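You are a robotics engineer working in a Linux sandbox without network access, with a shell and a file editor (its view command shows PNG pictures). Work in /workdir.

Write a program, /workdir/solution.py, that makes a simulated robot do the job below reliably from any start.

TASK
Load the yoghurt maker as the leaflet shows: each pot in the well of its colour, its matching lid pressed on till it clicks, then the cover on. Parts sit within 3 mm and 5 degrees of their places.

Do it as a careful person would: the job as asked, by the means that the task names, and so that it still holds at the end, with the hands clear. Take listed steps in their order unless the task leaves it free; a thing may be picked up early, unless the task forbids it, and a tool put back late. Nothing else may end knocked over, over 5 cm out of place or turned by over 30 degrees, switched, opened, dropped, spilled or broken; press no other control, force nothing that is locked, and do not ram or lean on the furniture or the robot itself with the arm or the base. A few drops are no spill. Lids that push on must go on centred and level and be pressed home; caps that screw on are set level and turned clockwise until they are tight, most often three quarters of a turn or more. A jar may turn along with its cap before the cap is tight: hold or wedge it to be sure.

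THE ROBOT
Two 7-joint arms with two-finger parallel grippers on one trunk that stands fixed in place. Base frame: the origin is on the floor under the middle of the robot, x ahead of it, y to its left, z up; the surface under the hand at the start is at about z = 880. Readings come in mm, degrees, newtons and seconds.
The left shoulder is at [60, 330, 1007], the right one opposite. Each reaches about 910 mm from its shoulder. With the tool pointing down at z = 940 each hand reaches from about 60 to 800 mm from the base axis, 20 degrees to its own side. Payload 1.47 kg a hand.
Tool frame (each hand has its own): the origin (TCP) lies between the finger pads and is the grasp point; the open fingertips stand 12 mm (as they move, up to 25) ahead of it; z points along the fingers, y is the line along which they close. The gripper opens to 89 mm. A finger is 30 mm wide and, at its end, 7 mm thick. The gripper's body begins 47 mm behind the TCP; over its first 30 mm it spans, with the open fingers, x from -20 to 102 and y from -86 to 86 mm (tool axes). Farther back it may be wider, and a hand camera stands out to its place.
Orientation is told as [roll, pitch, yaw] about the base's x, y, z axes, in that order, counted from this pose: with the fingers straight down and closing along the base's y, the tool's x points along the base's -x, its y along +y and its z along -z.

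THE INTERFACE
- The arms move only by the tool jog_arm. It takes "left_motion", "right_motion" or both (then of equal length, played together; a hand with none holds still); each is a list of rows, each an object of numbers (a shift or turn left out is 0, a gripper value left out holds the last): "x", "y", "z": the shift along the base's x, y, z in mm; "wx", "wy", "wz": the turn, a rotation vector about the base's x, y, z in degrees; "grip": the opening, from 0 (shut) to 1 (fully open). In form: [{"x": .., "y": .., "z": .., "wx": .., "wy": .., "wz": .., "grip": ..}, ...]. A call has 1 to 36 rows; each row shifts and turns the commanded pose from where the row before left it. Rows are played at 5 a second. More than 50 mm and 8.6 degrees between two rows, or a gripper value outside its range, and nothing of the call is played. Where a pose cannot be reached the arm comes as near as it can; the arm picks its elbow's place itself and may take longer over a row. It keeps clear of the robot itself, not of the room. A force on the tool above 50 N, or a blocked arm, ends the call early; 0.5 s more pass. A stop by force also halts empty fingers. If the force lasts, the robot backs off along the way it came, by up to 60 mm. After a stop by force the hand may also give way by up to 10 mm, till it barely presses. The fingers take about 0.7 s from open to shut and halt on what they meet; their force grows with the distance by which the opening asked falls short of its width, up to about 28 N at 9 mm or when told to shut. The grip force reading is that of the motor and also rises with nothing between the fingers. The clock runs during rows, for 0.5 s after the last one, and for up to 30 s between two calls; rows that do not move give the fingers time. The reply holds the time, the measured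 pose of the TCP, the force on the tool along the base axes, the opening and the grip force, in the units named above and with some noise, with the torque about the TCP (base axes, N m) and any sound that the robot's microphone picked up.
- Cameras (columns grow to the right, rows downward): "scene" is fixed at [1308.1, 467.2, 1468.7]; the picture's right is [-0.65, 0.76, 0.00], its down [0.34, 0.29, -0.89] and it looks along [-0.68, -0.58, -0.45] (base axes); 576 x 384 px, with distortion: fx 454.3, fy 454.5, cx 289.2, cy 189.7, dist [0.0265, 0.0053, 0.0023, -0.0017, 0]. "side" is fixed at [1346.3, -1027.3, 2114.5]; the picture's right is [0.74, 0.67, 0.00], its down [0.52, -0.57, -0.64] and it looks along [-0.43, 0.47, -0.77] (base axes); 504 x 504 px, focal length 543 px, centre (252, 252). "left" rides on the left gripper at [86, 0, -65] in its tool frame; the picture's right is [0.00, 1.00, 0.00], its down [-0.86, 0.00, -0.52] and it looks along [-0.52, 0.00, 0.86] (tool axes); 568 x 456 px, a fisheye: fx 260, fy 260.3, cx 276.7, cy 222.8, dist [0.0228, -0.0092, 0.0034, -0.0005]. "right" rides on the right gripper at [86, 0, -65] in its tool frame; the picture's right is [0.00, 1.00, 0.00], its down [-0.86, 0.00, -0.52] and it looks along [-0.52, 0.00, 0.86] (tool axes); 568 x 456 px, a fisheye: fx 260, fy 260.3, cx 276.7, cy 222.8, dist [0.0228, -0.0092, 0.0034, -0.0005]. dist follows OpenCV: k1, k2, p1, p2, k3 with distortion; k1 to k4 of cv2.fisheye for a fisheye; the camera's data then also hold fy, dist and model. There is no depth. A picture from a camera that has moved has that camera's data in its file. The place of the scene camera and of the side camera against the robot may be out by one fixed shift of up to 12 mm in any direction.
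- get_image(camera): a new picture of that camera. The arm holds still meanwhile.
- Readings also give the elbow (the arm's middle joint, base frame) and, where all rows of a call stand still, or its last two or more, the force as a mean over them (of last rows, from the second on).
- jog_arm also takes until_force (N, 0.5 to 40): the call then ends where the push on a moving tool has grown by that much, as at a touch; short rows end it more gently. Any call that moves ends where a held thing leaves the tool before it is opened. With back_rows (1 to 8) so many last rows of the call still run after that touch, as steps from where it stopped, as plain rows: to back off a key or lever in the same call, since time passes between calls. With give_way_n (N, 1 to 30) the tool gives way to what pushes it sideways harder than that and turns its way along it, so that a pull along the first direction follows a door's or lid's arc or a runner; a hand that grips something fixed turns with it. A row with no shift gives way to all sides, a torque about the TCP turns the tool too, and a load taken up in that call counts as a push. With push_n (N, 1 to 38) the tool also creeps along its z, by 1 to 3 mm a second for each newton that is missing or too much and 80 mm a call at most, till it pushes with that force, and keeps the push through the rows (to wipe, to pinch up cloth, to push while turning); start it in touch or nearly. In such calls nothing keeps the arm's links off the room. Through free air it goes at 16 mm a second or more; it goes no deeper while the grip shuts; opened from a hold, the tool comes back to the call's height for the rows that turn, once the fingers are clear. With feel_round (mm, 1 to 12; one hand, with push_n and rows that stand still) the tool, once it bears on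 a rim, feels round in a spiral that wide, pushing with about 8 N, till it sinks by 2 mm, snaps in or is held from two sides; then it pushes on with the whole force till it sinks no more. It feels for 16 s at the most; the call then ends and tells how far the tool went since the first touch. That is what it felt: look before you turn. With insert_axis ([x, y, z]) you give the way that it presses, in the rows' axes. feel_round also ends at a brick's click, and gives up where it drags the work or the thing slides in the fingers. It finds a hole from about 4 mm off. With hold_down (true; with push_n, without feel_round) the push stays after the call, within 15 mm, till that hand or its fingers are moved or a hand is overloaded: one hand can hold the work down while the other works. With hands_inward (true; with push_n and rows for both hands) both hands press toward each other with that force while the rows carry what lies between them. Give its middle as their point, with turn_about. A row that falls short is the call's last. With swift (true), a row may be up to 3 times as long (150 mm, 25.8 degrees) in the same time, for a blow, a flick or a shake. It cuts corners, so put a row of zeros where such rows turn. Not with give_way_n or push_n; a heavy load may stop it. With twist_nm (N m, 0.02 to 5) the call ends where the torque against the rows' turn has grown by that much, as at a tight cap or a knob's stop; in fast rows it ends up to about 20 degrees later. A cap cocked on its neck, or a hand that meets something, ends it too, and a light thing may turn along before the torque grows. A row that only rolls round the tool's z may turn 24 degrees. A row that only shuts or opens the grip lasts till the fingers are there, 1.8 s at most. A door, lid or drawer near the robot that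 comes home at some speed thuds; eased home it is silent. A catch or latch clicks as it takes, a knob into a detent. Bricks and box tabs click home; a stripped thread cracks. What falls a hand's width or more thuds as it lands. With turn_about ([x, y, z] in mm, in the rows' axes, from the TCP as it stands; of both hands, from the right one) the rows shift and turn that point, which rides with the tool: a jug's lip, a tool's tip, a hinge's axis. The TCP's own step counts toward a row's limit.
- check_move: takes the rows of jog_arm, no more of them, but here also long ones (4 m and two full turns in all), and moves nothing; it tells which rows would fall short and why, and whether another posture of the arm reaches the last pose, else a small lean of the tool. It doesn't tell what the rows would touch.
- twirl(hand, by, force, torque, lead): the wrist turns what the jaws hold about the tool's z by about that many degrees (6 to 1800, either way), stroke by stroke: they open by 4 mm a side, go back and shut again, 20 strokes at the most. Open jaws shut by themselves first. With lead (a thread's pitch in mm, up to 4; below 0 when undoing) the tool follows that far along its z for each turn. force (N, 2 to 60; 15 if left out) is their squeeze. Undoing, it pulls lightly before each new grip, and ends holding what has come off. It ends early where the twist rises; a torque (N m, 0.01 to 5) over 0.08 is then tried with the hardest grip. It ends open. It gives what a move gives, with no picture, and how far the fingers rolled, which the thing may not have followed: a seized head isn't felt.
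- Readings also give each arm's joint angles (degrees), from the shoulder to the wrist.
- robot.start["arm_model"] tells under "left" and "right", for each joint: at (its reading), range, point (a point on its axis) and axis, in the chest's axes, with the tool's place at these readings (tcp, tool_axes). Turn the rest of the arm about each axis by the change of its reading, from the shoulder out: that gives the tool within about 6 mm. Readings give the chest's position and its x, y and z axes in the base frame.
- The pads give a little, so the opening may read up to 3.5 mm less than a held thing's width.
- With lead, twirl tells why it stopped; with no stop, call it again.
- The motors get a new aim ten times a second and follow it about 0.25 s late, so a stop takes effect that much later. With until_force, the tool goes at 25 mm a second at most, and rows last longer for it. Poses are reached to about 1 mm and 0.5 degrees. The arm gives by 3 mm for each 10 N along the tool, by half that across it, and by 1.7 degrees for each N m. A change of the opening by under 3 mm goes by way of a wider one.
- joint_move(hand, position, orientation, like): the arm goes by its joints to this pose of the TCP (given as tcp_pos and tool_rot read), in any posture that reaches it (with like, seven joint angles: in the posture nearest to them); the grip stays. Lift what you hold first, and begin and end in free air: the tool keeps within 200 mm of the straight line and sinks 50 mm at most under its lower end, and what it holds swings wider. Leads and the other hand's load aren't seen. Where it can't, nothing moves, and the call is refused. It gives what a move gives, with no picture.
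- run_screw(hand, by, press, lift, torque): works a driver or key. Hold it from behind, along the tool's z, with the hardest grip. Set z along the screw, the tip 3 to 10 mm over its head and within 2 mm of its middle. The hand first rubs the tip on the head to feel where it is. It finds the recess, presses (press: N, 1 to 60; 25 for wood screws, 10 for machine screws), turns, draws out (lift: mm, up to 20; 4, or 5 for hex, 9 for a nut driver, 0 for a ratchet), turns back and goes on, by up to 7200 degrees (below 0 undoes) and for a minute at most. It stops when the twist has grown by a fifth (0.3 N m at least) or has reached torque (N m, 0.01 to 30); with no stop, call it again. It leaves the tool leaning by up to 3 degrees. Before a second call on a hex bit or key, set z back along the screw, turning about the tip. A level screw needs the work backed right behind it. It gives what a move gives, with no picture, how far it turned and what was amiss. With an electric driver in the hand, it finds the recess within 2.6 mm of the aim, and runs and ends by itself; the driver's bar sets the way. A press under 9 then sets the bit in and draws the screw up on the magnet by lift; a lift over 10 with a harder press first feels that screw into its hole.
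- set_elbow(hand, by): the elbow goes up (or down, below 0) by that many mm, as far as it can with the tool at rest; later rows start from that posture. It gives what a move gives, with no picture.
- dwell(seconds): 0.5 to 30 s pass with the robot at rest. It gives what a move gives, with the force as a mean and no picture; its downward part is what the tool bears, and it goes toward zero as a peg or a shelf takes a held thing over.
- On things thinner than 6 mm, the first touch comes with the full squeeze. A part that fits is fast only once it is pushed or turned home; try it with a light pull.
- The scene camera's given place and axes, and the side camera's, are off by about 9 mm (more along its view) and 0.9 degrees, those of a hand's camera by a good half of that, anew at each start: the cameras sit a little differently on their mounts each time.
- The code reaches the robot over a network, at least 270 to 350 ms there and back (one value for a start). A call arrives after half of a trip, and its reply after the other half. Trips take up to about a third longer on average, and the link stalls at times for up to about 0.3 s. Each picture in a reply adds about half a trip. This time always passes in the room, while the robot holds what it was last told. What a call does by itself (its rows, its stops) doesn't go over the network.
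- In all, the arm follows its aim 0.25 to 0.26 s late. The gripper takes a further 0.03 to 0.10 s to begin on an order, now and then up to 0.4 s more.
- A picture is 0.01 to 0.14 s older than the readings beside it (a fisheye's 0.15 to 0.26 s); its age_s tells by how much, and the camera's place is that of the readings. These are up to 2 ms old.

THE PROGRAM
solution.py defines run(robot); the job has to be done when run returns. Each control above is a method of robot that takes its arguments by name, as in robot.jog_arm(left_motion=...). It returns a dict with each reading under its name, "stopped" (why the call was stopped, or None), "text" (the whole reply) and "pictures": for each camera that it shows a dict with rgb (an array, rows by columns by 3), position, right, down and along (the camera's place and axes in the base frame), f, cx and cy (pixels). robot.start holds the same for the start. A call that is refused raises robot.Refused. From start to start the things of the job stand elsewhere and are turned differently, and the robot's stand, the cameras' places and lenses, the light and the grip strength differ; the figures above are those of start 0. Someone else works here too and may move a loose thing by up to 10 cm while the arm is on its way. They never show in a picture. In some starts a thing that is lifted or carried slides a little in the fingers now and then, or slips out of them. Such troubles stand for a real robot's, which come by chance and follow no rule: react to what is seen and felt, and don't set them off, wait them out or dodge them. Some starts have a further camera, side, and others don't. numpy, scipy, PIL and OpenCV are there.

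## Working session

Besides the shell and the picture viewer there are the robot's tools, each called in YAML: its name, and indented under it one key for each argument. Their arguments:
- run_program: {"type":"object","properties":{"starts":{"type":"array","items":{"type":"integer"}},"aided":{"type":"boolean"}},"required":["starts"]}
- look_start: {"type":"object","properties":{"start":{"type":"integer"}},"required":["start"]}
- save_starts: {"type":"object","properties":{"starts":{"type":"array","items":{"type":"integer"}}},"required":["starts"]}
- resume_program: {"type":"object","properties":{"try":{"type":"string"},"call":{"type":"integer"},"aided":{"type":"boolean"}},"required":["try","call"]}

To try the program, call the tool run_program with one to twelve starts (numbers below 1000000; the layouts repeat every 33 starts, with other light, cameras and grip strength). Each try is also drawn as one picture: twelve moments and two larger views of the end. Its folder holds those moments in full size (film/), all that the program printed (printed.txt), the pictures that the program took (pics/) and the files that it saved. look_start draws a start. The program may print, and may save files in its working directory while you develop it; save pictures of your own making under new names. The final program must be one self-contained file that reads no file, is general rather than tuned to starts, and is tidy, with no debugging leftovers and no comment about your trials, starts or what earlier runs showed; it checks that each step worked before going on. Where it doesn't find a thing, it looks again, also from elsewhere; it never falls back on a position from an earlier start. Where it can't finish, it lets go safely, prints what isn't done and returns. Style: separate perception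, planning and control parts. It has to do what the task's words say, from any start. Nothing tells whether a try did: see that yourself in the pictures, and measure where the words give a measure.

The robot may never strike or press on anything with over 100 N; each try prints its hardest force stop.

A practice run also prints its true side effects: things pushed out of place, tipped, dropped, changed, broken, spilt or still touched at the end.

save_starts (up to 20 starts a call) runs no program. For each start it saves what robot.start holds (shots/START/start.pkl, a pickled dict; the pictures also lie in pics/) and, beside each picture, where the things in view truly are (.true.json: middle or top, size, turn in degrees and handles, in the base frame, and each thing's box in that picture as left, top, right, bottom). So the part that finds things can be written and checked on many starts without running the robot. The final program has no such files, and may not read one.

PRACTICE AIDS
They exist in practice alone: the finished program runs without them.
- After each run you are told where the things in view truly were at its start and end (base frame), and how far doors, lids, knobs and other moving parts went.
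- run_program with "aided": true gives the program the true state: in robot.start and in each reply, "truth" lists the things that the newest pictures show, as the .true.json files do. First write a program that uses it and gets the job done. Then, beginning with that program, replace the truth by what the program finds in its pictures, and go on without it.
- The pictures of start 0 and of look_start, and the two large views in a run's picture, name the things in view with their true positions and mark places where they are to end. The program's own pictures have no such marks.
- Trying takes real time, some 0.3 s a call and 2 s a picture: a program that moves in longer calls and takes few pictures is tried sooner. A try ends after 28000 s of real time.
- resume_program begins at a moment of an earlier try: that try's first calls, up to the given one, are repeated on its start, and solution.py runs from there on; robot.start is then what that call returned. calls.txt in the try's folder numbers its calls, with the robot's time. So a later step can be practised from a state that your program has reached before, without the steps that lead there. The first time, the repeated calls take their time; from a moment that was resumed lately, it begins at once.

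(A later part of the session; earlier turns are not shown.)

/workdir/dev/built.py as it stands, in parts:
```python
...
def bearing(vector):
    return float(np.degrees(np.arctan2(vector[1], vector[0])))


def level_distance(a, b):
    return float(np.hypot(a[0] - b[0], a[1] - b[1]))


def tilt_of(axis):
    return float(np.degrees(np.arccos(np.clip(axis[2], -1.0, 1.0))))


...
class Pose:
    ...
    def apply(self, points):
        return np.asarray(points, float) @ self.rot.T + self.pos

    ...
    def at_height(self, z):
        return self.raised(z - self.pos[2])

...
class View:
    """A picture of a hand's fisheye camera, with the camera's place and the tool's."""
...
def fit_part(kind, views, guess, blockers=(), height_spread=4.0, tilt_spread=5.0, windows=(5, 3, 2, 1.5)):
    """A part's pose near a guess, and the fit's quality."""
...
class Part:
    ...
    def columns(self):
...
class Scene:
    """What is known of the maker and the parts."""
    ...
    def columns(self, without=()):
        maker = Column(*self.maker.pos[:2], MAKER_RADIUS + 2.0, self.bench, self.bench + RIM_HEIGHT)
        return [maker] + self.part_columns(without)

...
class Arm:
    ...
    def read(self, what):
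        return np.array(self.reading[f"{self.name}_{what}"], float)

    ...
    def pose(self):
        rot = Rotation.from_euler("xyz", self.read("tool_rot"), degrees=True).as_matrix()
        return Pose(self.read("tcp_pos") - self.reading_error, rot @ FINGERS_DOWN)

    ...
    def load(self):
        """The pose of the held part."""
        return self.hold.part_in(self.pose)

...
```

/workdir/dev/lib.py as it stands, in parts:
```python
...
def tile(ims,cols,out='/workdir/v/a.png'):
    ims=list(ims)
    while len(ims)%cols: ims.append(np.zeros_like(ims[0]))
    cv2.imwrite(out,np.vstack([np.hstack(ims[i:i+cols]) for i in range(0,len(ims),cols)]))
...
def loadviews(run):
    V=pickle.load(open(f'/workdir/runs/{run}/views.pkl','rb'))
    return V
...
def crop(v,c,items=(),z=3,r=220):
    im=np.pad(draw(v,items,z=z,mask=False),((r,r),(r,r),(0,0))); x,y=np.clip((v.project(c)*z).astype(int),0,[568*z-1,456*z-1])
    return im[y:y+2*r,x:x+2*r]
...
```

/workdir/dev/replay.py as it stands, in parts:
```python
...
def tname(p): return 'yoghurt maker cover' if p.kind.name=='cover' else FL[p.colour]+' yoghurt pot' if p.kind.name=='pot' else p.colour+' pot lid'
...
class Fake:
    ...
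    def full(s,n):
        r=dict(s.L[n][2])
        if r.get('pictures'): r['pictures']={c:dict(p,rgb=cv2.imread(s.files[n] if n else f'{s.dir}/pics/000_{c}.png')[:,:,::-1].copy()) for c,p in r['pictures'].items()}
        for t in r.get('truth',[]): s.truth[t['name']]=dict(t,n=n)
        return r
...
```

run_program:
  starts: [71,76,55,56,62,64,70,79]
  aided: true

```text
start 71: the program ran to its end; ended at 76 s after 38 calls; force stops 0; side effects: none; picture: runs/024_start71/film.png
truly, at the start (base frame, mm): yoghurt maker middle [568.0, -195.0, 905.0], turned -1.0 degrees; plain yoghurt pot middle [697.0, 89.0, 925.0], turned -92.0 degrees; strawberry yoghurt pot middle [405.0, 61.0, 916.0], turned -164.0 degrees; lemon yoghurt pot middle [697.0, 261.0, 925.0], turned -110.0 degrees; pistachio yoghurt pot middle [606.0, 187.0, 925.0], turned 129.0 degrees; blueberry yoghurt pot middle [416.0, 155.0, 916.0], turned 81.0 degrees; chocolate yoghurt pot middle [697.0, 175.0, 925.0], turned -101.0 degrees; yoghurt maker cover middle [542.0, -446.0, 927.0], turned 91.0 degrees; white pot lid middle [466.0, 262.0, 894.0], turned 16.0 degrees; red pot lid middle [497.0, -7.0, 897.0], turned -113.0 degrees; yellow pot lid middle [610.0, 3.0, 897.0], turned 90.0 degrees; green pot lid middle [523.0, 175.0, 897.0], turned 90.0 degrees; blue pot lid middle [610.0, 89.0, 897.0], turned 90.0 degrees; brown pot lid middle [523.0, 89.0, 897.0], turned 90.0 degrees; yoghurt pot board middle [610.0, 132.0, 884.0], turned -90.0 degrees; lever middle [662.0, 420.0, 1069.0], turned to 0.1 degrees (shut 0.0, open 85.0)
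truly, at the end (base frame, mm): yoghurt maker middle [568.0, -195.0, 905.0], turned -1.0 degrees; plain yoghurt pot middle [697.0, 89.0, 925.0], turned -92.0 degrees; strawberry yoghurt pot middle [405.0, 61.0, 916.0], turned -164.0 degrees; lemon yoghurt pot middle [697.0, 261.0, 925.0], turned -110.0 degrees; pistachio yoghurt pot middle [606.0, 187.0, 925.0], turned 129.0 degrees; blueberry yoghurt pot middle [416.0, 155.0, 916.0], turned 81.0 degrees; chocolate yoghurt pot middle [697.0, 175.0, 925.0], turned -101.0 degrees; yoghurt maker cover middle [542.0, -446.0, 927.0], turned 91.0 degrees; white pot lid middle [466.0, 262.0, 894.0], turned 16.0 degrees; red pot lid middle [497.0, -7.0, 897.0], turned -113.0 degrees; yellow pot lid middle [610.0, 3.0, 897.0], turned 90.0 degrees; green pot lid middle [523.0, 175.0, 897.0], turned 90.0 degrees; blue pot lid middle [610.0, 89.0, 897.0], turned 90.0 degrees; brown pot lid middle [523.0, 89.0, 897.0], turned 90.0 degrees; lever middle [662.0, 420.0, 1069.0], turned to 0.1 degrees (shut 0.0, open 85.0); nut bowl middle [520.0, 560.0, 901.0], turned 90.0 degrees
truly, parts that move: lever turns from 0 (shut) to 85 (open) degrees: 0.1 at the start, 0.1 to 0.1 on the way, 0.1 at the end; switch turns from -7 (shut) to 7 (open) degrees: -7 at the start, -7 to -7 on the way, -7 at the end; second upper bench drawer from the left slides from 0 (shut) to 405 (open) mm: 0 at the start, 0 to 0 on the way, 0 at the end
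0 marks
real 148 cpu 15 MB 297

start 76: the program ran to its end; ended at 152 s after 67 calls; force stops 0; side effects: none; picture: runs/024_start76/film.png
truly, at the start (base frame, mm): yoghurt maker middle [660.0, -174.0, 905.0], turned -89.0 degrees; plain yoghurt pot middle [741.0, 134.0, 925.0], turned -112.0 degrees; strawberry yoghurt pot middle [426.0, 17.0, 916.0], turned -162.0 degrees; lemon yoghurt pot middle [747.0, 261.0, 925.0], turned -110.0 degrees; pistachio yoghurt pot middle [660.0, 261.0, 925.0], turned -74.0 degrees; blueberry yoghurt pot middle [740.0, 25.0, 925.0], turned -54.0 degrees; chocolate yoghurt pot middle [646.0, 181.0, 925.0], turned -93.0 degrees; yoghurt maker cover middle [652.0, -425.0, 927.0], turned -83.0 degrees; white pot lid middle [544.0, 291.0, 896.0], turned -164.0 degrees; red pot lid middle [573.0, 3.0, 897.0], turned 90.0 degrees; yellow pot lid middle [660.0, 3.0, 897.0], turned 90.0 degrees; green pot lid middle [573.0, 175.0, 897.0], turned 90.0 degrees; blue pot lid middle [660.0, 89.0, 897.0], turned 90.0 degrees; brown pot lid middle [427.0, 120.0, 888.0], turned 106.0 degrees; walnut middle [558.0, 552.0, 903.0], turned -54.0 degrees; walnut middle [571.0, 575.0, 902.0], turned -178.0 degrees
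truly, at the end (base frame, mm): yoghurt maker middle [660.0, -174.0, 905.0], turned -89.0 degrees; plain yoghurt pot middle [741.0, 134.0, 925.0], turned -112.0 degrees; strawberry yoghurt pot middle [426.0, 17.0, 916.0], turned -162.0 degrees; lemon yoghurt pot middle [747.0, 261.0, 925.0], turned -110.0 degrees; pistachio yoghurt pot middle [660.0, 261.0, 925.0], turned -74.0 degrees; blueberry yoghurt pot middle [740.0, 25.0, 925.0], turned -54.0 degrees; chocolate yoghurt pot middle [646.0, 181.0, 925.0], turned -93.0 degrees; yoghurt maker cover middle [652.0, -425.0, 927.0], turned -83.0 degrees; white pot lid middle [543.0, 290.0, 896.0], turned -164.0 degrees; red pot lid middle [573.0, 3.0, 897.0], turned 90.0 degrees; yellow pot lid middle [660.0, 3.0, 897.0], turned 90.0 degrees; green pot lid middle [573.0, 175.0, 897.0], turned 90.0 degrees; blue pot lid middle [660.0, 89.0, 897.0], turned 90.0 degrees; brown pot lid middle [427.0, 120.0, 888.0], turned 106.0 degrees; nutcracker middle [635.0, 420.0, 914.0], turned -90.0 degrees; lever middle [712.0, 420.0, 1069.0], turned to 0.1 degrees (shut 0.0, open 85.0)
truly, parts that move: switch turns from -7 (shut) to 7 (open) degrees: -7 at the start, -7 to -7 on the way, -7 at the end; lever turns from 0 (shut) to 85 (open) degrees: 0.1 at the start, 0.1 to 0.1 on the way, 0.1 at the end; second upper bench drawer from the left slides from 0 (shut) to 405 (open) mm: 0 at the start, 0 to 0 on the way, 0 at the end
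6 marks
real 277 cpu 15 MB 297

start 55: the program ran to its end; ended at 224 s after 98 calls; force stops 0; side effects: none; picture: runs/024_start55/film.png
truly, at the start (base frame, mm): yoghurt maker middle [611.0, -284.0, 905.0], turned -90.0 degrees; plain yoghurt pot middle [697.0, -11.0, 925.0], turned -92.0 degrees; strawberry yoghurt pot middle [610.0, 75.0, 925.0], turned -65.0 degrees; lemon yoghurt pot middle [697.0, 161.0, 925.0], turned -110.0 degrees; pistachio yoghurt pot middle [595.0, 192.0, 925.0], turned 158.0 degrees; blueberry yoghurt pot middle [537.0, -44.0, 925.0], turned 91.0 degrees; chocolate yoghurt pot middle [697.0, 75.0, 925.0], turned -101.0 degrees; yoghurt maker cover middle [581.0, -538.0, 927.0], turned -90.0 degrees; white pot lid middle [468.0, 198.0, 893.0], turned -4.0 degrees; red pot lid middle [456.0, -9.0, 893.0], turned -79.0 degrees; yellow pot lid middle [610.0, -97.0, 897.0], turned 90.0 degrees; green pot lid middle [340.0, 58.0, 888.0], turned 102.0 degrees; blue pot lid middle [610.0, -11.0, 897.0], turned 90.0 degrees; brown pot lid middle [421.0, -212.0, 888.0], turned 19.0 degrees; lever middle [662.0, 320.0, 1069.0], turned to 0.1 degrees (shut 0.0, open 85.0); yoghurt pot board middle [610.0, 32.0, 884.0], turned -90.0 degrees
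truly, at the end (base frame, mm): yoghurt maker middle [611.0, -284.0, 905.0], turned -90.0 degrees; plain yoghurt pot middle [697.0, -11.0, 925.0], turned -92.0 degrees; strawberry yoghurt pot middle [610.0, 75.0, 925.0], turned -65.0 degrees; lemon yoghurt pot middle [697.0, 161.0, 925.0], turned -110.0 degrees; pistachio yoghurt pot middle [595.0, 192.0, 925.0], turned 158.0 degrees; blueberry yoghurt pot middle [537.0, -44.0, 925.0], turned 91.0 degrees; chocolate yoghurt pot middle [697.0, 75.0, 925.0], turned -101.0 degrees; yoghurt maker cover middle [581.0, -538.0, 927.0], turned -90.0 degrees; white pot lid middle [474.0, 195.0, 894.0], turned -3.0 degrees; red pot lid middle [454.0, -7.0, 893.0], turned -79.0 degrees; yellow pot lid middle [610.0, -97.0, 897.0], turned 90.0 degrees; green pot lid middle [340.0, 58.0, 888.0], turned 102.0 degrees; blue pot lid middle [610.0, -11.0, 897.0], turned 90.0 degrees; brown pot lid middle [421.0, -212.0, 888.0], turned 19.0 degrees; nutcracker middle [585.0, 320.0, 914.0], turned -90.0 degrees; yoghurt pot board middle [610.0, 32.0, 884.0], turned -90.0 degrees
truly, parts that move: lever turns from 0 (shut) to 85 (open) degrees: 0.1 at the start, 0.1 to 0.1 on the way, 0.1 at the end; switch turns from -7 (shut) to 7 (open) degrees: -7 at the start, -7 to -7 on the way, -7 at the end; vent key slides from 0 (shut) to 2 (open) mm: -0 at the start, -0 to -0 on the way, -0 at the end; second upper bench drawer from the left slides from 0 (shut) to 405 (open) mm: 0 at the start, 0 to 0 on the way, 0 at the end
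it slipped out of the fingers
11 marks
real 365 cpu 16 MB 301

start 56: the program ran to its end; ended at 184 s after 84 calls; force stops 0; side effects: none; picture: runs/024_start56/film.png
truly, at the start (base frame, mm): yoghurt maker middle [595.0, -135.0, 905.0], turned -92.0 degrees; plain yoghurt pot middle [695.0, 138.0, 925.0], turned -90.0 degrees; strawberry yoghurt pot middle [605.0, 221.0, 925.0], turned -63.0 degrees; lemon yoghurt pot middle [690.0, 310.0, 925.0], turned -108.0 degrees; pistachio yoghurt pot middle [568.0, 319.0, 925.0], turned -66.0 degrees; blueberry yoghurt pot middle [697.0, 52.0, 925.0], turned -81.0 degrees; chocolate yoghurt pot middle [692.0, 224.0, 925.0], turned -99.0 degrees; yoghurt maker cover middle [605.0, -385.0, 927.0], turned -97.0 degrees; white pot lid middle [371.0, 104.0, 888.0], turned -66.0 degrees; red pot lid middle [389.0, 272.0, 888.0], turned -25.0 degrees; yellow pot lid middle [616.0, 99.0, 897.0], turned 163.0 degrees; green pot lid middle [518.0, 219.0, 897.0], turned 92.0 degrees; blue pot lid middle [473.0, 50.0, 896.0], turned 82.0 degrees; brown pot lid middle [521.0, 133.0, 897.0], turned 92.0 degrees; yoghurt pot board middle [607.0, 178.0, 884.0], turned -88.0 degrees; lever middle [662.0, 470.0, 1069.0], turned to 0.1 degrees (shut 0.0, open 85.0)
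truly, at the end (base frame, mm): yoghurt maker middle [595.0, -135.0, 905.0], turned -92.0 degrees; plain yoghurt pot middle [695.0, 138.0, 925.0], turned -90.0 degrees; strawberry yoghurt pot middle [605.0, 221.0, 925.0], turned -63.0 degrees; lemon yoghurt pot middle [690.0, 310.0, 925.0], turned -108.0 degrees; pistachio yoghurt pot middle [568.0, 319.0, 925.0], turned -66.0 degrees; blueberry yoghurt pot middle [697.0, 52.0, 925.0], turned -81.0 degrees; chocolate yoghurt pot middle [692.0, 224.0, 925.0], turned -99.0 degrees; yoghurt maker cover middle [605.0, -385.0, 927.0], turned -97.0 degrees; white pot lid middle [373.0, 104.0, 888.0], turned -65.0 degrees; red pot lid middle [389.0, 272.0, 888.0], turned -25.0 degrees; yellow pot lid middle [616.0, 99.0, 897.0], turned 163.0 degrees; green pot lid middle [518.0, 219.0, 897.0], turned 92.0 degrees; blue pot lid middle [471.0, 52.0, 895.0], turned 84.0 degrees; brown pot lid middle [521.0, 133.0, 897.0], turned 92.0 degrees; yoghurt pot board middle [607.0, 178.0, 884.0], turned -88.0 degrees; second upper bench drawer from the left middle [413.0, 117.0, 754.0], slid to 0.0 (shut 0.0, open 405.0)
truly, parts that move: lever turns from 0 (shut) to 85 (open) degrees: 0.1 at the start, 0.1 to 0.1 on the way, 0.1 at the end; switch turns from -7 (shut) to 7 (open) degrees: -7 at the start, -7 to -7 on the way, -7 at the end; second upper bench drawer from the left slides from 0 (shut) to 405 (open) mm: 0 at the start, 0 to 0 on the way, 0 at the end
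8 marks
real 321 cpu 14 MB 299

start 62: the program ran to its end; ended at 78 s after 40 calls; force stops 0; side effects: none; picture: runs/024_start62/film.png
truly, at the start (base frame, mm): yoghurt maker middle [618.0, -233.0, 905.0], turned -90.0 degrees; plain yoghurt pot middle [684.0, -20.0, 925.0], turned 173.0 degrees; strawberry yoghurt pot middle [610.0, 125.0, 925.0], turned -65.0 degrees; lemon yoghurt pot middle [697.0, 211.0, 925.0], turned -110.0 degrees; pistachio yoghurt pot middle [610.0, 211.0, 925.0], turned -74.0 degrees; blueberry yoghurt pot middle [412.0, -96.0, 916.0], turned -175.0 degrees; chocolate yoghurt pot middle [697.0, 125.0, 925.0], turned -101.0 degrees; yoghurt maker cover middle [607.0, -479.0, 927.0], turned -92.0 degrees; white pot lid middle [470.0, 239.0, 894.0], turned -169.0 degrees; red pot lid middle [523.0, -47.0, 897.0], turned 90.0 degrees; yellow pot lid middle [610.0, -47.0, 897.0], turned 90.0 degrees; green pot lid middle [388.0, 20.0, 888.0], turned 56.0 degrees; blue pot lid middle [610.0, 39.0, 897.0], turned 90.0 degrees; brown pot lid middle [523.0, 39.0, 897.0], turned 90.0 degrees; yoghurt pot board middle [610.0, 82.0, 884.0], turned -90.0 degrees; lever middle [662.0, 370.0, 1069.0], turned to 0.1 degrees (shut 0.0, open 85.0)
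truly, at the end (base frame, mm): yoghurt maker middle [618.0, -233.0, 905.0], turned -90.0 degrees; plain yoghurt pot middle [684.0, -20.0, 925.0], turned 173.0 degrees; strawberry yoghurt pot middle [610.0, 125.0, 925.0], turned -65.0 degrees; lemon yoghurt pot middle [697.0, 211.0, 925.0], turned -110.0 degrees; pistachio yoghurt pot middle [610.0, 211.0, 925.0], turned -74.0 degrees; blueberry yoghurt pot middle [412.0, -96.0, 916.0], turned -175.0 degrees; chocolate yoghurt pot middle [697.0, 125.0, 925.0], turned -101.0 degrees; yoghurt maker cover middle [607.0, -479.0, 927.0], turned -92.0 degrees; white pot lid middle [470.0, 239.0, 894.0], turned -169.0 degrees; red pot lid middle [523.0, -47.0, 897.0], turned 90.0 degrees; yellow pot lid middle [610.0, -47.0, 897.0], turned 90.0 degrees; green pot lid middle [388.0, 20.0, 888.0], turned 56.0 degrees; blue pot lid middle [610.0, 39.0, 897.0], turned 90.0 degrees; brown pot lid middle [523.0, 39.0, 897.0], turned 90.0 degrees; walnut middle [507.0, 502.0, 903.0], turned -54.0 degrees; nut bowl middle [520.0, 510.0, 901.0], turned 90.0 degrees
truly, parts that move: lever turns from 0 (shut) to 85 (open) degrees: 0.1 at the start, 0.1 to 0.1 on the way, 0.1 at the end; switch turns from -7 (shut) to 7 (open) degrees: -7 at the start, -7 to -7 on the way, -7 at the end; second upper bench drawer from the left slides from 0 (shut) to 405 (open) mm: 0 at the start, 0 to 0 on the way, 0 at the end
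0 marks
real 161 cpu 14 MB 299

start 64: the program ran to its end; ended at 230 s after 103 calls; force stops 0; side effects: none; picture: runs/024_start64/film.png
truly, at the start (base frame, mm): yoghurt maker middle [605.0, -280.0, 905.0], turned -90.0 degrees; plain yoghurt pot middle [676.0, 6.0, 925.0], turned -88.0 degrees; strawberry yoghurt pot middle [583.0, 86.0, 925.0], turned -61.0 degrees; lemon yoghurt pot middle [665.0, 177.0, 925.0], turned -106.0 degrees; pistachio yoghurt pot middle [578.0, 171.0, 925.0], turned -70.0 degrees; blueberry yoghurt pot middle [682.0, -80.0, 925.0], turned -79.0 degrees; chocolate yoghurt pot middle [670.0, 91.0, 925.0], turned -97.0 degrees; yoghurt maker cover middle [617.0, -527.0, 927.0], turned -93.0 degrees; white pot lid middle [453.0, -101.0, 894.0], turned -74.0 degrees; red pot lid middle [561.0, -110.0, 897.0], turned -98.0 degrees; yellow pot lid middle [435.0, -260.0, 888.0], turned 80.0 degrees; green pot lid middle [436.0, 73.0, 894.0], turned 115.0 degrees; blue pot lid middle [589.0, 0.0, 897.0], turned 94.0 degrees; brown pot lid middle [502.0, -6.0, 897.0], turned 94.0 degrees; lever middle [662.0, 320.0, 1069.0], turned to 0.1 degrees (shut 0.0, open 85.0); yoghurt pot board middle [586.0, 43.0, 884.0], turned -86.0 degrees
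truly, at the end (base frame, mm): yoghurt maker middle [605.0, -280.0, 905.0], turned -90.0 degrees; plain yoghurt pot middle [676.0, 6.0, 925.0], turned -88.0 degrees; strawberry yoghurt pot middle [583.0, 86.0, 925.0], turned -61.0 degrees; lemon yoghurt pot middle [665.0, 177.0, 925.0], turned -106.0 degrees; pistachio yoghurt pot middle [578.0, 171.0, 925.0], turned -70.0 degrees; blueberry yoghurt pot middle [682.0, -80.0, 925.0], turned -79.0 degrees; chocolate yoghurt pot middle [670.0, 91.0, 925.0], turned -97.0 degrees; yoghurt maker cover middle [617.0, -527.0, 927.0], turned -93.0 degrees; white pot lid middle [451.0, -102.0, 894.0], turned -73.0 degrees; red pot lid middle [561.0, -110.0, 897.0], turned -98.0 degrees; yellow pot lid middle [435.0, -260.0, 888.0], turned 80.0 degrees; green pot lid middle [434.0, 73.0, 894.0], turned 114.0 degrees; blue pot lid middle [589.0, 0.0, 897.0], turned 94.0 degrees; brown pot lid middle [502.0, -6.0, 897.0], turned 94.0 degrees; yoghurt pot board middle [586.0, 43.0, 884.0], turned -86.0 degrees; second upper bench drawer from the left middle [413.0, -33.0, 754.0], slid to 0.0 (shut 0.0, open 405.0)
truly, parts that move: lever turns from 0 (shut) to 85 (open) degrees: 0.1 at the start, 0.1 to 0.1 on the way, 0.1 at the end; switch turns from -7 (shut) to 7 (open) degrees: -7 at the start, -7 to -7 on the way, -7 at the end; vent key slides from 0 (shut) to 2 (open) mm: -0 at the start, -0 to -0 on the way, -0 at the end; second upper bench drawer from the left slides from 0 (shut) to 405 (open) mm: 0 at the start, 0 to 0 on the way, 0 at the end
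12 marks
real 359 cpu 16 MB 298

start 70: the program ran to its end; ended at 101 s after 48 calls; force stops 0; side effects: none; picture: runs/024_start70/film.png
truly, at the start (base frame, mm): yoghurt maker middle [605.0, -180.0, 905.0], turned -90.0 degrees; plain yoghurt pot middle [694.0, 18.0, 925.0], turned 29.0 degrees; strawberry yoghurt pot middle [610.0, 175.0, 925.0], turned -65.0 degrees; lemon yoghurt pot middle [697.0, 261.0, 925.0], turned -110.0 degrees; pistachio yoghurt pot middle [610.0, 261.0, 925.0], turned -74.0 degrees; blueberry yoghurt pot middle [415.0, -62.0, 916.0], turned 70.0 degrees; chocolate yoghurt pot middle [697.0, 175.0, 925.0], turned -101.0 degrees; yoghurt maker cover middle [537.0, -454.0, 927.0], turned 91.0 degrees; white pot lid middle [343.0, 58.0, 888.0], turned -81.0 degrees; red pot lid middle [523.0, 3.0, 897.0], turned 90.0 degrees; yellow pot lid middle [610.0, 3.0, 897.0], turned 90.0 degrees; green pot lid middle [523.0, 175.0, 897.0], turned 90.0 degrees; blue pot lid middle [610.0, 89.0, 897.0], turned 90.0 degrees; brown pot lid middle [523.0, 89.0, 897.0], turned 90.0 degrees; lever middle [662.0, 420.0, 1069.0], turned to 0.1 degrees (shut 0.0, open 85.0); yoghurt pot board middle [610.0, 132.0, 884.0], turned -90.0 degrees
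truly, at the end (base frame, mm): yoghurt maker middle [605.0, -180.0, 905.0], turned -90.0 degrees; plain yoghurt pot middle [694.0, 18.0, 925.0], turned 29.0 degrees; strawberry yoghurt pot middle [610.0, 175.0, 925.0], turned -65.0 degrees; lemon yoghurt pot middle [697.0, 261.0, 925.0], turned -110.0 degrees; pistachio yoghurt pot middle [610.0, 261.0, 925.0], turned -74.0 degrees; blueberry yoghurt pot middle [415.0, -62.0, 916.0], turned 70.0 degrees; chocolate yoghurt pot middle [697.0, 175.0, 925.0], turned -101.0 degrees; yoghurt maker cover middle [537.0, -454.0, 927.0], turned 91.0 degrees; white pot lid middle [344.0, 58.0, 888.0], turned -81.0 degrees; red pot lid middle [523.0, 3.0, 897.0], turned 90.0 degrees; yellow pot lid middle [610.0, 3.0, 897.0], turned 90.0 degrees; green pot lid middle [523.0, 175.0, 897.0], turned 90.0 degrees; blue pot lid middle [610.0, 89.0, 897.0], turned 90.0 degrees; brown pot lid middle [523.0, 89.0, 897.0], turned 90.0 degrees; yoghurt pot board middle [610.0, 132.0, 884.0], turned -90.0 degrees; lever middle [662.0, 420.0, 1069.0], turned to 0.1 degrees (shut 0.0, open 85.0)
truly, parts that move: lever turns from 0 (shut) to 85 (open) degrees: 0.1 at the start, 0.1 to 0.1 on the way, 0.1 at the end; switch turns from -7 (shut) to 7 (open) degrees: -7 at the start, -7 to -7 on the way, -7 at the end
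2 marks
real 196 cpu 14 MB 304

start 79: the program ran to its end; ended at 234 s after 104 calls; force stops 0; side effects: none; picture: runs/024_start79/film.png
truly, at the start (base frame, mm): yoghurt maker middle [564.0, -244.0, 905.0], turned 93.0 degrees; plain yoghurt pot middle [697.0, 39.0, 925.0], turned -92.0 degrees; strawberry yoghurt pot middle [596.0, 158.0, 925.0], turned -174.0 degrees; lemon yoghurt pot middle [692.0, 233.0, 925.0], turned 74.0 degrees; pistachio yoghurt pot middle [361.0, -15.0, 916.0], turned -136.0 degrees; blueberry yoghurt pot middle [697.0, -47.0, 925.0], turned -83.0 degrees; chocolate yoghurt pot middle [697.0, 125.0, 925.0], turned -101.0 degrees; yoghurt maker cover middle [550.0, -497.0, 927.0], turned -175.0 degrees; white pot lid middle [495.0, 245.0, 895.0], turned 162.0 degrees; red pot lid middle [471.0, -52.0, 895.0], turned -171.0 degrees; yellow pot lid middle [610.0, -47.0, 897.0], turned 90.0 degrees; green pot lid middle [523.0, 125.0, 897.0], turned 90.0 degrees; blue pot lid middle [606.0, 47.0, 897.0], turned 120.0 degrees; brown pot lid middle [523.0, 39.0, 897.0], turned 90.0 degrees; yoghurt pot board middle [610.0, 82.0, 884.0], turned -90.0 degrees; lever middle [662.0, 370.0, 1069.0], turned to 0.1 degrees (shut 0.0, open 85.0)
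truly, at the end (base frame, mm): yoghurt maker middle [564.0, -244.0, 905.0], turned 93.0 degrees; plain yoghurt pot middle [697.0, 39.0, 925.0], turned -92.0 degrees; strawberry yoghurt pot middle [596.0, 158.0, 925.0], turned -174.0 degrees; lemon yoghurt pot middle [692.0, 233.0, 925.0], turned 74.0 degrees; pistachio yoghurt pot middle [361.0, -15.0, 916.0], turned -136.0 degrees; blueberry yoghurt pot middle [697.0, -47.0, 925.0], turned -83.0 degrees; chocolate yoghurt pot middle [697.0, 125.0, 925.0], turned -101.0 degrees; yoghurt maker cover middle [550.0, -497.0, 927.0], turned -175.0 degrees; white pot lid middle [496.0, 246.0, 895.0], turned 160.0 degrees; red pot lid middle [472.0, -53.0, 895.0], turned -171.0 degrees; yellow pot lid middle [610.0, -47.0, 897.0], turned 90.0 degrees; green pot lid middle [523.0, 125.0, 897.0], turned 90.0 degrees; blue pot lid middle [606.0, 47.0, 897.0], turned 120.0 degrees; brown pot lid middle [523.0, 39.0, 897.0], turned 90.0 degrees; nutcracker middle [585.0, 370.0, 914.0], turned -90.0 degrees; lever middle [662.0, 370.0, 1069.0], turned to 0.1 degrees (shut 0.0, open 85.0)
truly, parts that move: lever turns from 0 (shut) to 85 (open) degrees: 0.1 at the start, 0.1 to 0.1 on the way, 0.1 at the end
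12 marks
real 372 cpu 16 MB 297
```

```bash
cd /workdir && cp keep/final_017.py solution.py && ls -d runs/024*
```

```text
runs/024_start55
runs/024_start56
runs/024_start62
runs/024_start64
runs/024_start70
runs/024_start71
runs/024_start76
runs/024_start79
```

```bash
cd /workdir/dev && mkdir -p data && cat > ds.py <<'E'
"""Data set of runs that still have pictures: survey views, close looks and in-hand looks, with truth."""
from lib import *
import replay as rp, re, os
def build(run):
    F=rp.Fake(run); txt=open(F.dir+'/fits.txt').read().split('\n'); cal=[l for l in txt if ' calib ' in l][-2:]
    mounts=dict(zip(('right','left'),[np.array(json.loads(re.search(r'\[.*?\]',l)[0])) for l in cal])); end=int(cal[1].split()[0])
    maker=np.array(re.findall(r'\[(.*?)\]',cal[0])[1].split(),float); V=[]; looks=[]
    marks={m[2]:m for m in pickle.load(open(F.dir+'/marks.pkl','rb'))} if os.path.exists(F.dir+'/marks.pkl') else {}
    fits={f['n']:f for f in pickle.load(open(F.dir+'/fits.pkl','rb'))}
    for n,l in enumerate(F.L):
        if l[0]!='get_image': continue
        h=l[1]['camera']; p=F.full(n)['pictures'][h]; p['rgb']=cv2.imencode('.png',p['rgb'])[1]
        if n<=end: V.append((p,88.7,mounts[h])); T=dict(F.truth)
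        elif n in marks: looks.append(dict(what=marks[n][0],part=marks[n][1]+' lid',n=n,view=(p,marks[n][4],mounts[h]),truth=dict(F.truth),expected=None))
        elif n in fits: looks.append(dict(what=fits[n]['what'].strip(),part=fits[n]['part'],n=n,view=(p,fits[n]['gap'],mounts[h]),truth=dict(F.truth),expected=fits[n]['expected']))
    pickle.dump(dict(views=V,truth=T,maker=maker,looks=looks),open(f'/workdir/dev/data/{run}.pkl','wb'))
def view(v): return S.View(dict(v[0],rgb=cv2.imdecode(v[0]['rgb'],1)),v[1],v[2])
def sets(pat='*'):
    for f in sorted(glob.glob(f'/workdir/dev/data/{pat}.pkl')): yield os.path.basename(f)[:-4],pickle.load(open(f,'rb'))
def scene(D,T=None):
    sc=S.Scene(S.Pose(D['maker']),{})
    for p in sc.parts:
        t=(T or D['truth']).get(rp.tname(p))
        if t: p.pose=S.Pose(np.array(t['centre'],float)-[0,0,p.kind.height/2-1.6]); p.placed=p.kind is not S.COVER and S.level_distance(p.pose.pos,D['maker'])<80 and t['centre'][2]<976
    return sc
if __name__=='__main__':
    for r in sys.argv[1:]: build(os.path.basename(r))
E
python3 ds.py ../runs/024* ../runs/022_start97; python3 - <<'E'
import sys; sys.path.insert(0,'/workdir/dev')
from lib import *
for s in (1,10,12,19,27,3):
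    C=pickle.load(open('/workdir/dev/calib007.pkl','rb'))[s]; V=[v for v in loadviews(f'007_start{s}') if v['tag']!='still']
    T=load(s)[1]; print(s,len(V),type(T),list(T.items())[0] if isinstance(T,dict) else T[0])
E
du -sh data/*
cat > t33.py <<'E'
from ds import *
ims=[]
for run,D in sets():
    for L in D['looks']:
        if L['what']=='sight' and L['part'].endswith('lid') and L['truth'][L['part'].replace(' ',' pot ')]['tilt']>3 and len(ims)<15 and L['n']<90:
            ims.append(crop(view(L['view']),np.array(L['truth'][L['part'].replace(' ',' pot ')]['centre'],float),z=3,r=165))
tile(ims,5)
E
python3 t33.py
```

```text
1 15 <class 'dict'> ('yoghurt maker', {'name': 'yoghurt maker', 'centre': [611.0, -237.0, 905.0], 'size': [224.0, 230.0, 50.0], 'yaw': -90.0, 'tilt': 0, 'foot_top_z': [880.0, 930.0], 'box': [-24, 219, 32, 292]})
10 15 <class 'dict'> ('yoghurt maker', {'name': 'yoghurt maker', 'centre': [660.0, -174.0, 905.0], 'size': [224.0, 230.0, 50.0], 'yaw': -89.0, 'tilt': 0, 'foot_top_z': [880.0, 930.0], 'box': [72, 249, 159, 336]})
12 15 <class 'dict'> ('yoghurt maker', {'name': 'yoghurt maker', 'centre': [605.0, -180.0, 905.0], 'size': [224.0, 230.0, 50.0], 'yaw': -90.0, 'tilt': 0, 'foot_top_z': [880.0, 930.0], 'box': [72, 220, 171, 317]})
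19 15 <class 'dict'> ('yoghurt maker', {'name': 'yoghurt maker', 'centre': [605.0, -280.0, 905.0], 'size': [224.0, 230.0, 50.0], 'yaw': -90.0, 'tilt': 0, 'foot_top_z': [880.0, 930.0], 'box': [62, 204, 159, 305]})
27 15 <class 'dict'> ('yoghurt maker', {'name': 'yoghurt maker', 'centre': [636.0, -180.0, 905.0], 'size': [224.0, 230.0, 50.0], 'yaw': -88.0, 'tilt': 0, 'foot_top_z': [880.0, 930.0], 'box': [53, 254, 151, 348]})
3 15 <class 'dict'> ('yoghurt maker', {'name': 'yoghurt maker', 'centre': [655.0, -330.0, 905.0], 'size': [224.0, 230.0, 50.0], 'yaw': -90.0, 'tilt': 0, 'foot_top_z': [880.0, 930.0], 'box': [-24, 222, 28, 294]})
31M	data/022_start97.pkl
9.6M	data/024_start55.pkl
8.7M	data/024_start56.pkl
6.0M	data/024_start62.pkl
11M	data/024_start64.pkl
6.7M	data/024_start70.pkl
6.0M	data/024_start71.pkl
7.7M	data/024_start76.pkl
9.8M	data/024_start79.pkl
```

View /workdir/v/a.png

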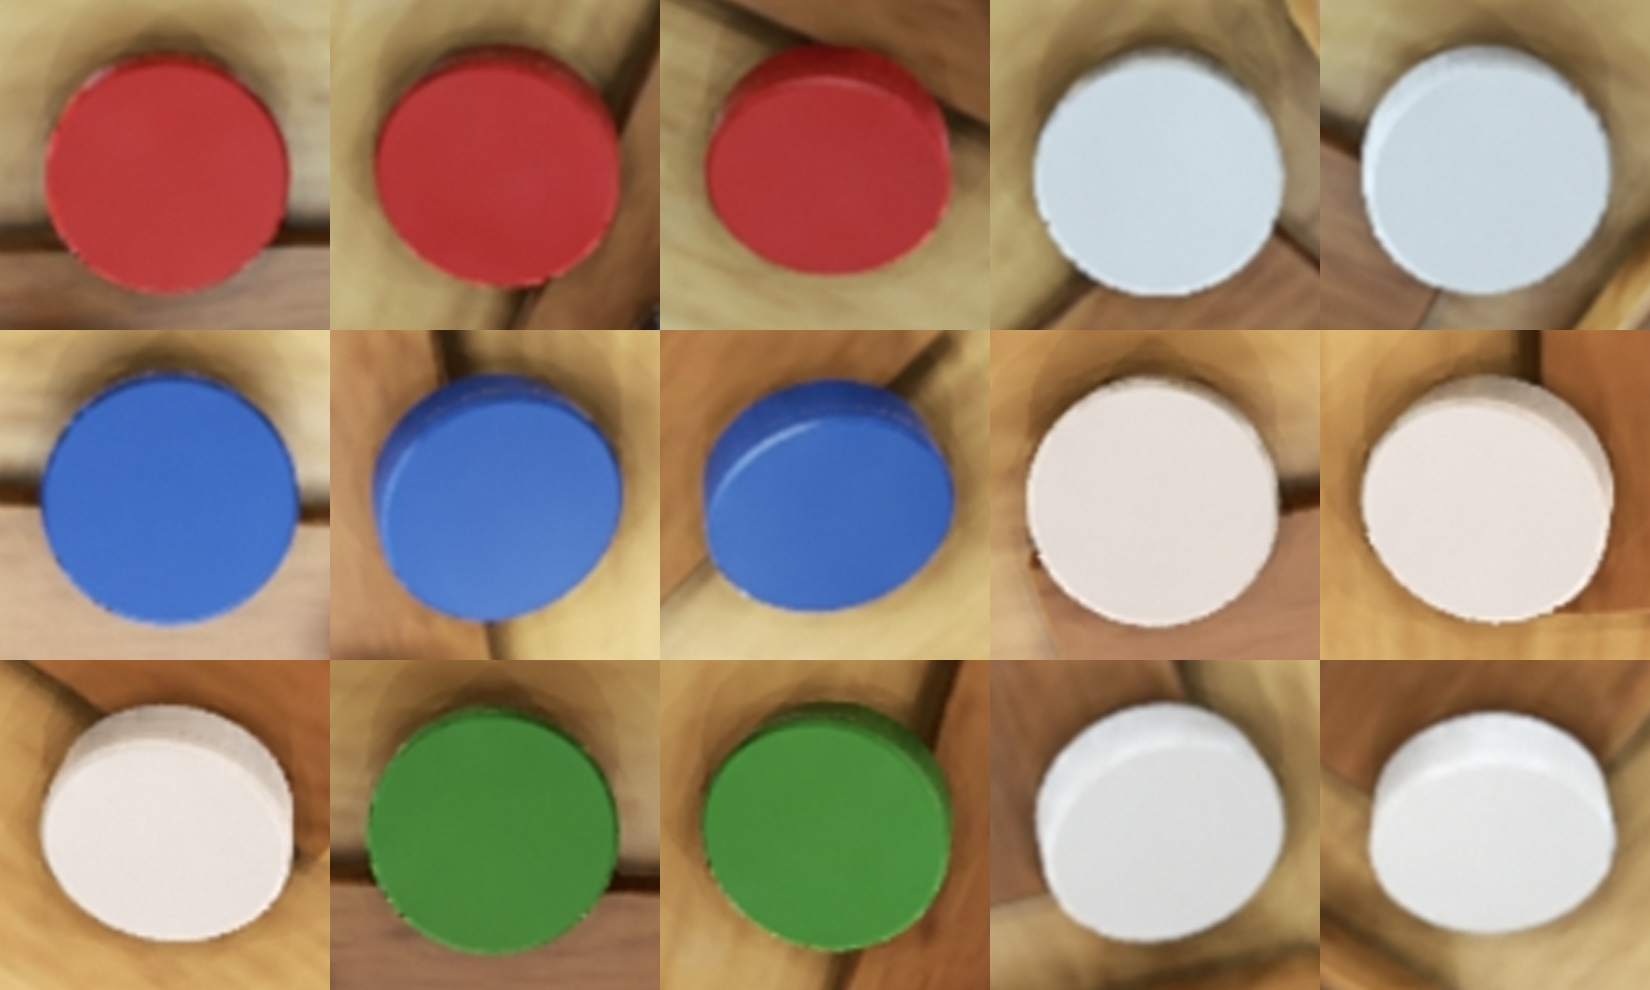

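```bash
cd /workdir/dev && python3 - <<'E'
from ds import *
for s in (1,10,12,19,27,3):
    C=pickle.load(open('/workdir/dev/calib007.pkl','rb'))[s]; V=[v for v in loadviews(f'007_start{s}') if v['tag']!='still']
    V=[(dict(v['picture'],rgb=cv2.imencode('.png',np.asarray(v['picture']['rgb'],np.uint8))[1]),v['gap'],np.array(C[v['arm']])) for v in V]
    pickle.dump(dict(views=V,truth=load(s)[1],maker=np.array(C['pos']),looks=[]),open(f'data/007_start{s}.pkl','wb'))
E
cat > t34.py <<'E'
from ds import *
from dataclasses import replace
import time
R=S.round_outline
def K(*c): return replace(S.LID,outline=R(*c))
sil=K((15.7,28.2,S.FAR),(0,29.1,S.NEAR)); sil2=K((16.3,27.5,S.FAR),(0,29.1,S.NEAR)); sil3=K((15.3,28.7,S.FAR),(0,29.1,S.NEAR))
W=(5,3,2,1.5); W2=(5,3,3,2,2,2,1.5,1.5)
VAR=dict(base=(S.LID,W),more=(S.LID,W2),sil=(sil,W),silmore=(sil,W2),sil2=(sil2,W),sil3=(sil3,W))
E={k:[] for k in VAR}
for run,D in sets():
    V=[view(v) for v in D['views']]; sc=scene(D)
    for p in sc.parts:
        if p.kind is not S.LID or not p.pose: continue
        t=D['truth'][rp.tname(p)]; bl=sc.columns(without=[q for q in sc.parts if q.kind is not S.POT]); row=''
        g=S.Pose(p.pose.at_height(sc.bench+9*(t['centre'][2]>891)).pos+[1.5,-1,0])
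        for k,(kind,w) in VAR.items():
            f,q=S.fit_part(kind,V,g,bl,windows=w); e=f.apply([0,0,8.15])-t['centre']-[0,0,sc.bench-880]
            E[k].append((t['tilt'],S.tilt_of(f.axis)-t['tilt'],np.hypot(*e[:2]),e[2],q)); row+=f' | {S.tilt_of(f.axis):4.1f}@{S.bearing(f.axis):4.0f} z{e[2]:4.1f} q{q:.2f}'
        if t['tilt']>2: print(run[-7:],p.colour[:3],t['tilt'],row)
for k,e in E.items():
    e=np.array(e); a=e[e[:,0]<=2]; b=e[e[:,0]>2]
    print(k,'flat n',len(a),'tilt mean/max',a[:,1].mean().round(1),a[:,1].max().round(1),'xy',a[:,2].mean().round(2),'z',a[:,3].mean().round(1),a[:,3].std().round(1),'q',a[:,4].mean().round(2),a[:,4].min().round(2),'| lean dtilt',b[:,1].mean().round(1),b[:,1].std().round(1),'z',b[:,3].mean().round(1),b[:,3].std().round(1))
E
OMP_NUM_THREADS=1 timeout 560 python3 t34.py
```

```text
start10 whi 15  | 15.4@ 138 z 0.3 q0.77 | 15.8@ 139 z 0.2 q0.79 | 12.8@ 137 z 0.6 q0.90 | 12.7@ 137 z 0.6 q0.90 | 12.7@ 137 z 0.5 q0.89 | 12.9@ 137 z 0.5 q0.90
start19 whi 3  |  4.4@ 129 z 0.9 q0.87 |  4.4@ 130 z 0.9 q0.87 |  2.2@ 127 z 0.9 q0.97 |  2.2@ 127 z 0.9 q0.97 |  2.5@ 129 z 1.0 q0.96 |  2.1@ 125 z 0.8 q0.97
start97 whi 13  |  7.0@-156 z 2.2 q0.62 |  5.8@-145 z 2.9 q0.62 | 12.6@-167 z 1.6 q0.94 | 12.5@-167 z 1.6 q0.94 | 10.6@-161 z 2.2 q0.85 | 12.7@-171 z 1.2 q0.95
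start97 gre 11  |  5.3@-160 z 0.8 q0.74 |  5.4@-159 z 0.9 q0.74 |  7.6@ 176 z 0.5 q0.83 |  7.0@ 177 z 0.5 q0.84 |  4.6@ 168 z 1.1 q0.76 |  9.2@ 174 z 0.1 q0.84
start55 red 10  |  8.0@ 177 z 0.5 q0.75 |  7.8@ 177 z 0.5 q0.75 |  8.1@ 177 z 0.2 q0.88 |  7.6@ 177 z 0.2 q0.89 |  6.6@-178 z 0.8 q0.84 |  9.2@ 179 z-0.1 q0.89
start55 whi 11  |  6.8@ 140 z 2.4 q0.69 |  8.9@ 146 z 1.5 q0.75 |  5.5@ 151 z 2.6 q0.87 |  5.3@ 151 z 2.6 q0.86 |  4.4@ 153 z 3.0 q0.81 |  6.9@ 153 z 2.0 q0.89
start56 blu 16  | 12.8@-176 z 0.0 q0.78 | 15.5@-177 z-0.4 q0.80 | 15.0@ 180 z-0.4 q0.97 | 14.9@ 180 z-0.4 q0.97 | 14.5@-179 z-0.2 q0.91 | 15.2@-180 z-0.7 q0.97
start62 whi 12  |  5.7@-163 z 2.0 q0.68 |  5.0@-157 z 2.2 q0.66 |  7.2@ 161 z 1.4 q0.87 |  6.8@ 162 z 1.4 q0.87 |  5.6@ 167 z 2.0 q0.84 |  8.7@ 160 z 0.8 q0.91
start64 whi 13  |  5.6@ 176 z 2.2 q0.66 |  4.9@ 179 z 2.5 q0.65 | 12.6@-176 z 1.0 q0.94 | 12.4@-176 z 1.0 q0.95 |  8.8@-168 z 2.2 q0.82 | 12.8@ 180 z 0.5 q0.96
start64 gre 11  |  7.5@-169 z 0.5 q0.78 |  8.4@-171 z 0.3 q0.79 |  7.4@-170 z 0.4 q0.87 |  7.3@-169 z 0.4 q0.86 |  5.5@-174 z 1.1 q0.83 |  7.9@-171 z-0.1 q0.89
start71 whi 13  |  6.5@ 164 z 2.1 q0.60 |  9.1@ 160 z 1.9 q0.63 |  9.1@ 170 z 1.3 q0.91 |  8.8@ 170 z 1.3 q0.91 |  6.3@ 166 z 2.1 q0.87 | 10.7@ 177 z 0.6 q0.92
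start76 whi 15  | 13.5@ 142 z-0.4 q0.72 | 15.9@ 142 z-0.3 q0.78 | 11.5@ 138 z 0.4 q0.94 | 11.2@ 137 z 0.4 q0.93 | 11.2@ 137 z 0.1 q0.89 | 12.3@ 140 z 0.2 q0.95
start79 red 14  |  9.5@ 179 z-0.3 q0.72 |  9.8@ 179 z-0.4 q0.74 | 12.1@ 176 z-0.5 q0.86 | 12.7@ 177 z-0.5 q0.86 | 10.8@ 175 z-0.0 q0.83 | 12.0@ 176 z-0.8 q0.85
start79 whi 15  |  6.3@ 115 z 3.6 q0.59 |  6.1@ 116 z 3.7 q0.59 |  5.7@ 124 z 3.3 q0.79 |  5.5@ 125 z 3.3 q0.79 |  5.5@ 122 z 3.6 q0.76 |  7.7@ 127 z 2.4 q0.78
base flat n 76 tilt mean/max 1.4 5.2 xy 0.74 z -0.1 0.5 q 0.88 0.65 | lean dtilt -4.1 2.8 z 1.2 1.2
more flat n 76 tilt mean/max 1.4 5.1 xy 0.78 z -0.1 0.5 q 0.87 0.63 | lean dtilt -3.5 3.3 z 1.2 1.3
sil flat n 76 tilt mean/max 1.3 5.7 xy 0.8 z 0.0 0.5 q 0.91 0.74 | lean dtilt -3.0 2.3 z 0.9 1.0
silmore flat n 76 tilt mean/max 1.4 7.1 xy 0.82 z 0.0 0.5 q 0.91 0.74 | lean dtilt -3.2 2.4 z 1.0 1.0
sil2 flat n 76 tilt mean/max 1.3 3.8 xy 0.79 z 0.2 0.4 q 0.9 0.73 | lean dtilt -4.5 2.4 z 1.4 1.1
sil3 flat n 76 tilt mean/max 1.4 6.6 xy 0.84 z -0.1 0.6 q 0.9 0.69 | lean dtilt -2.3 1.8 z 0.5 0.9
```

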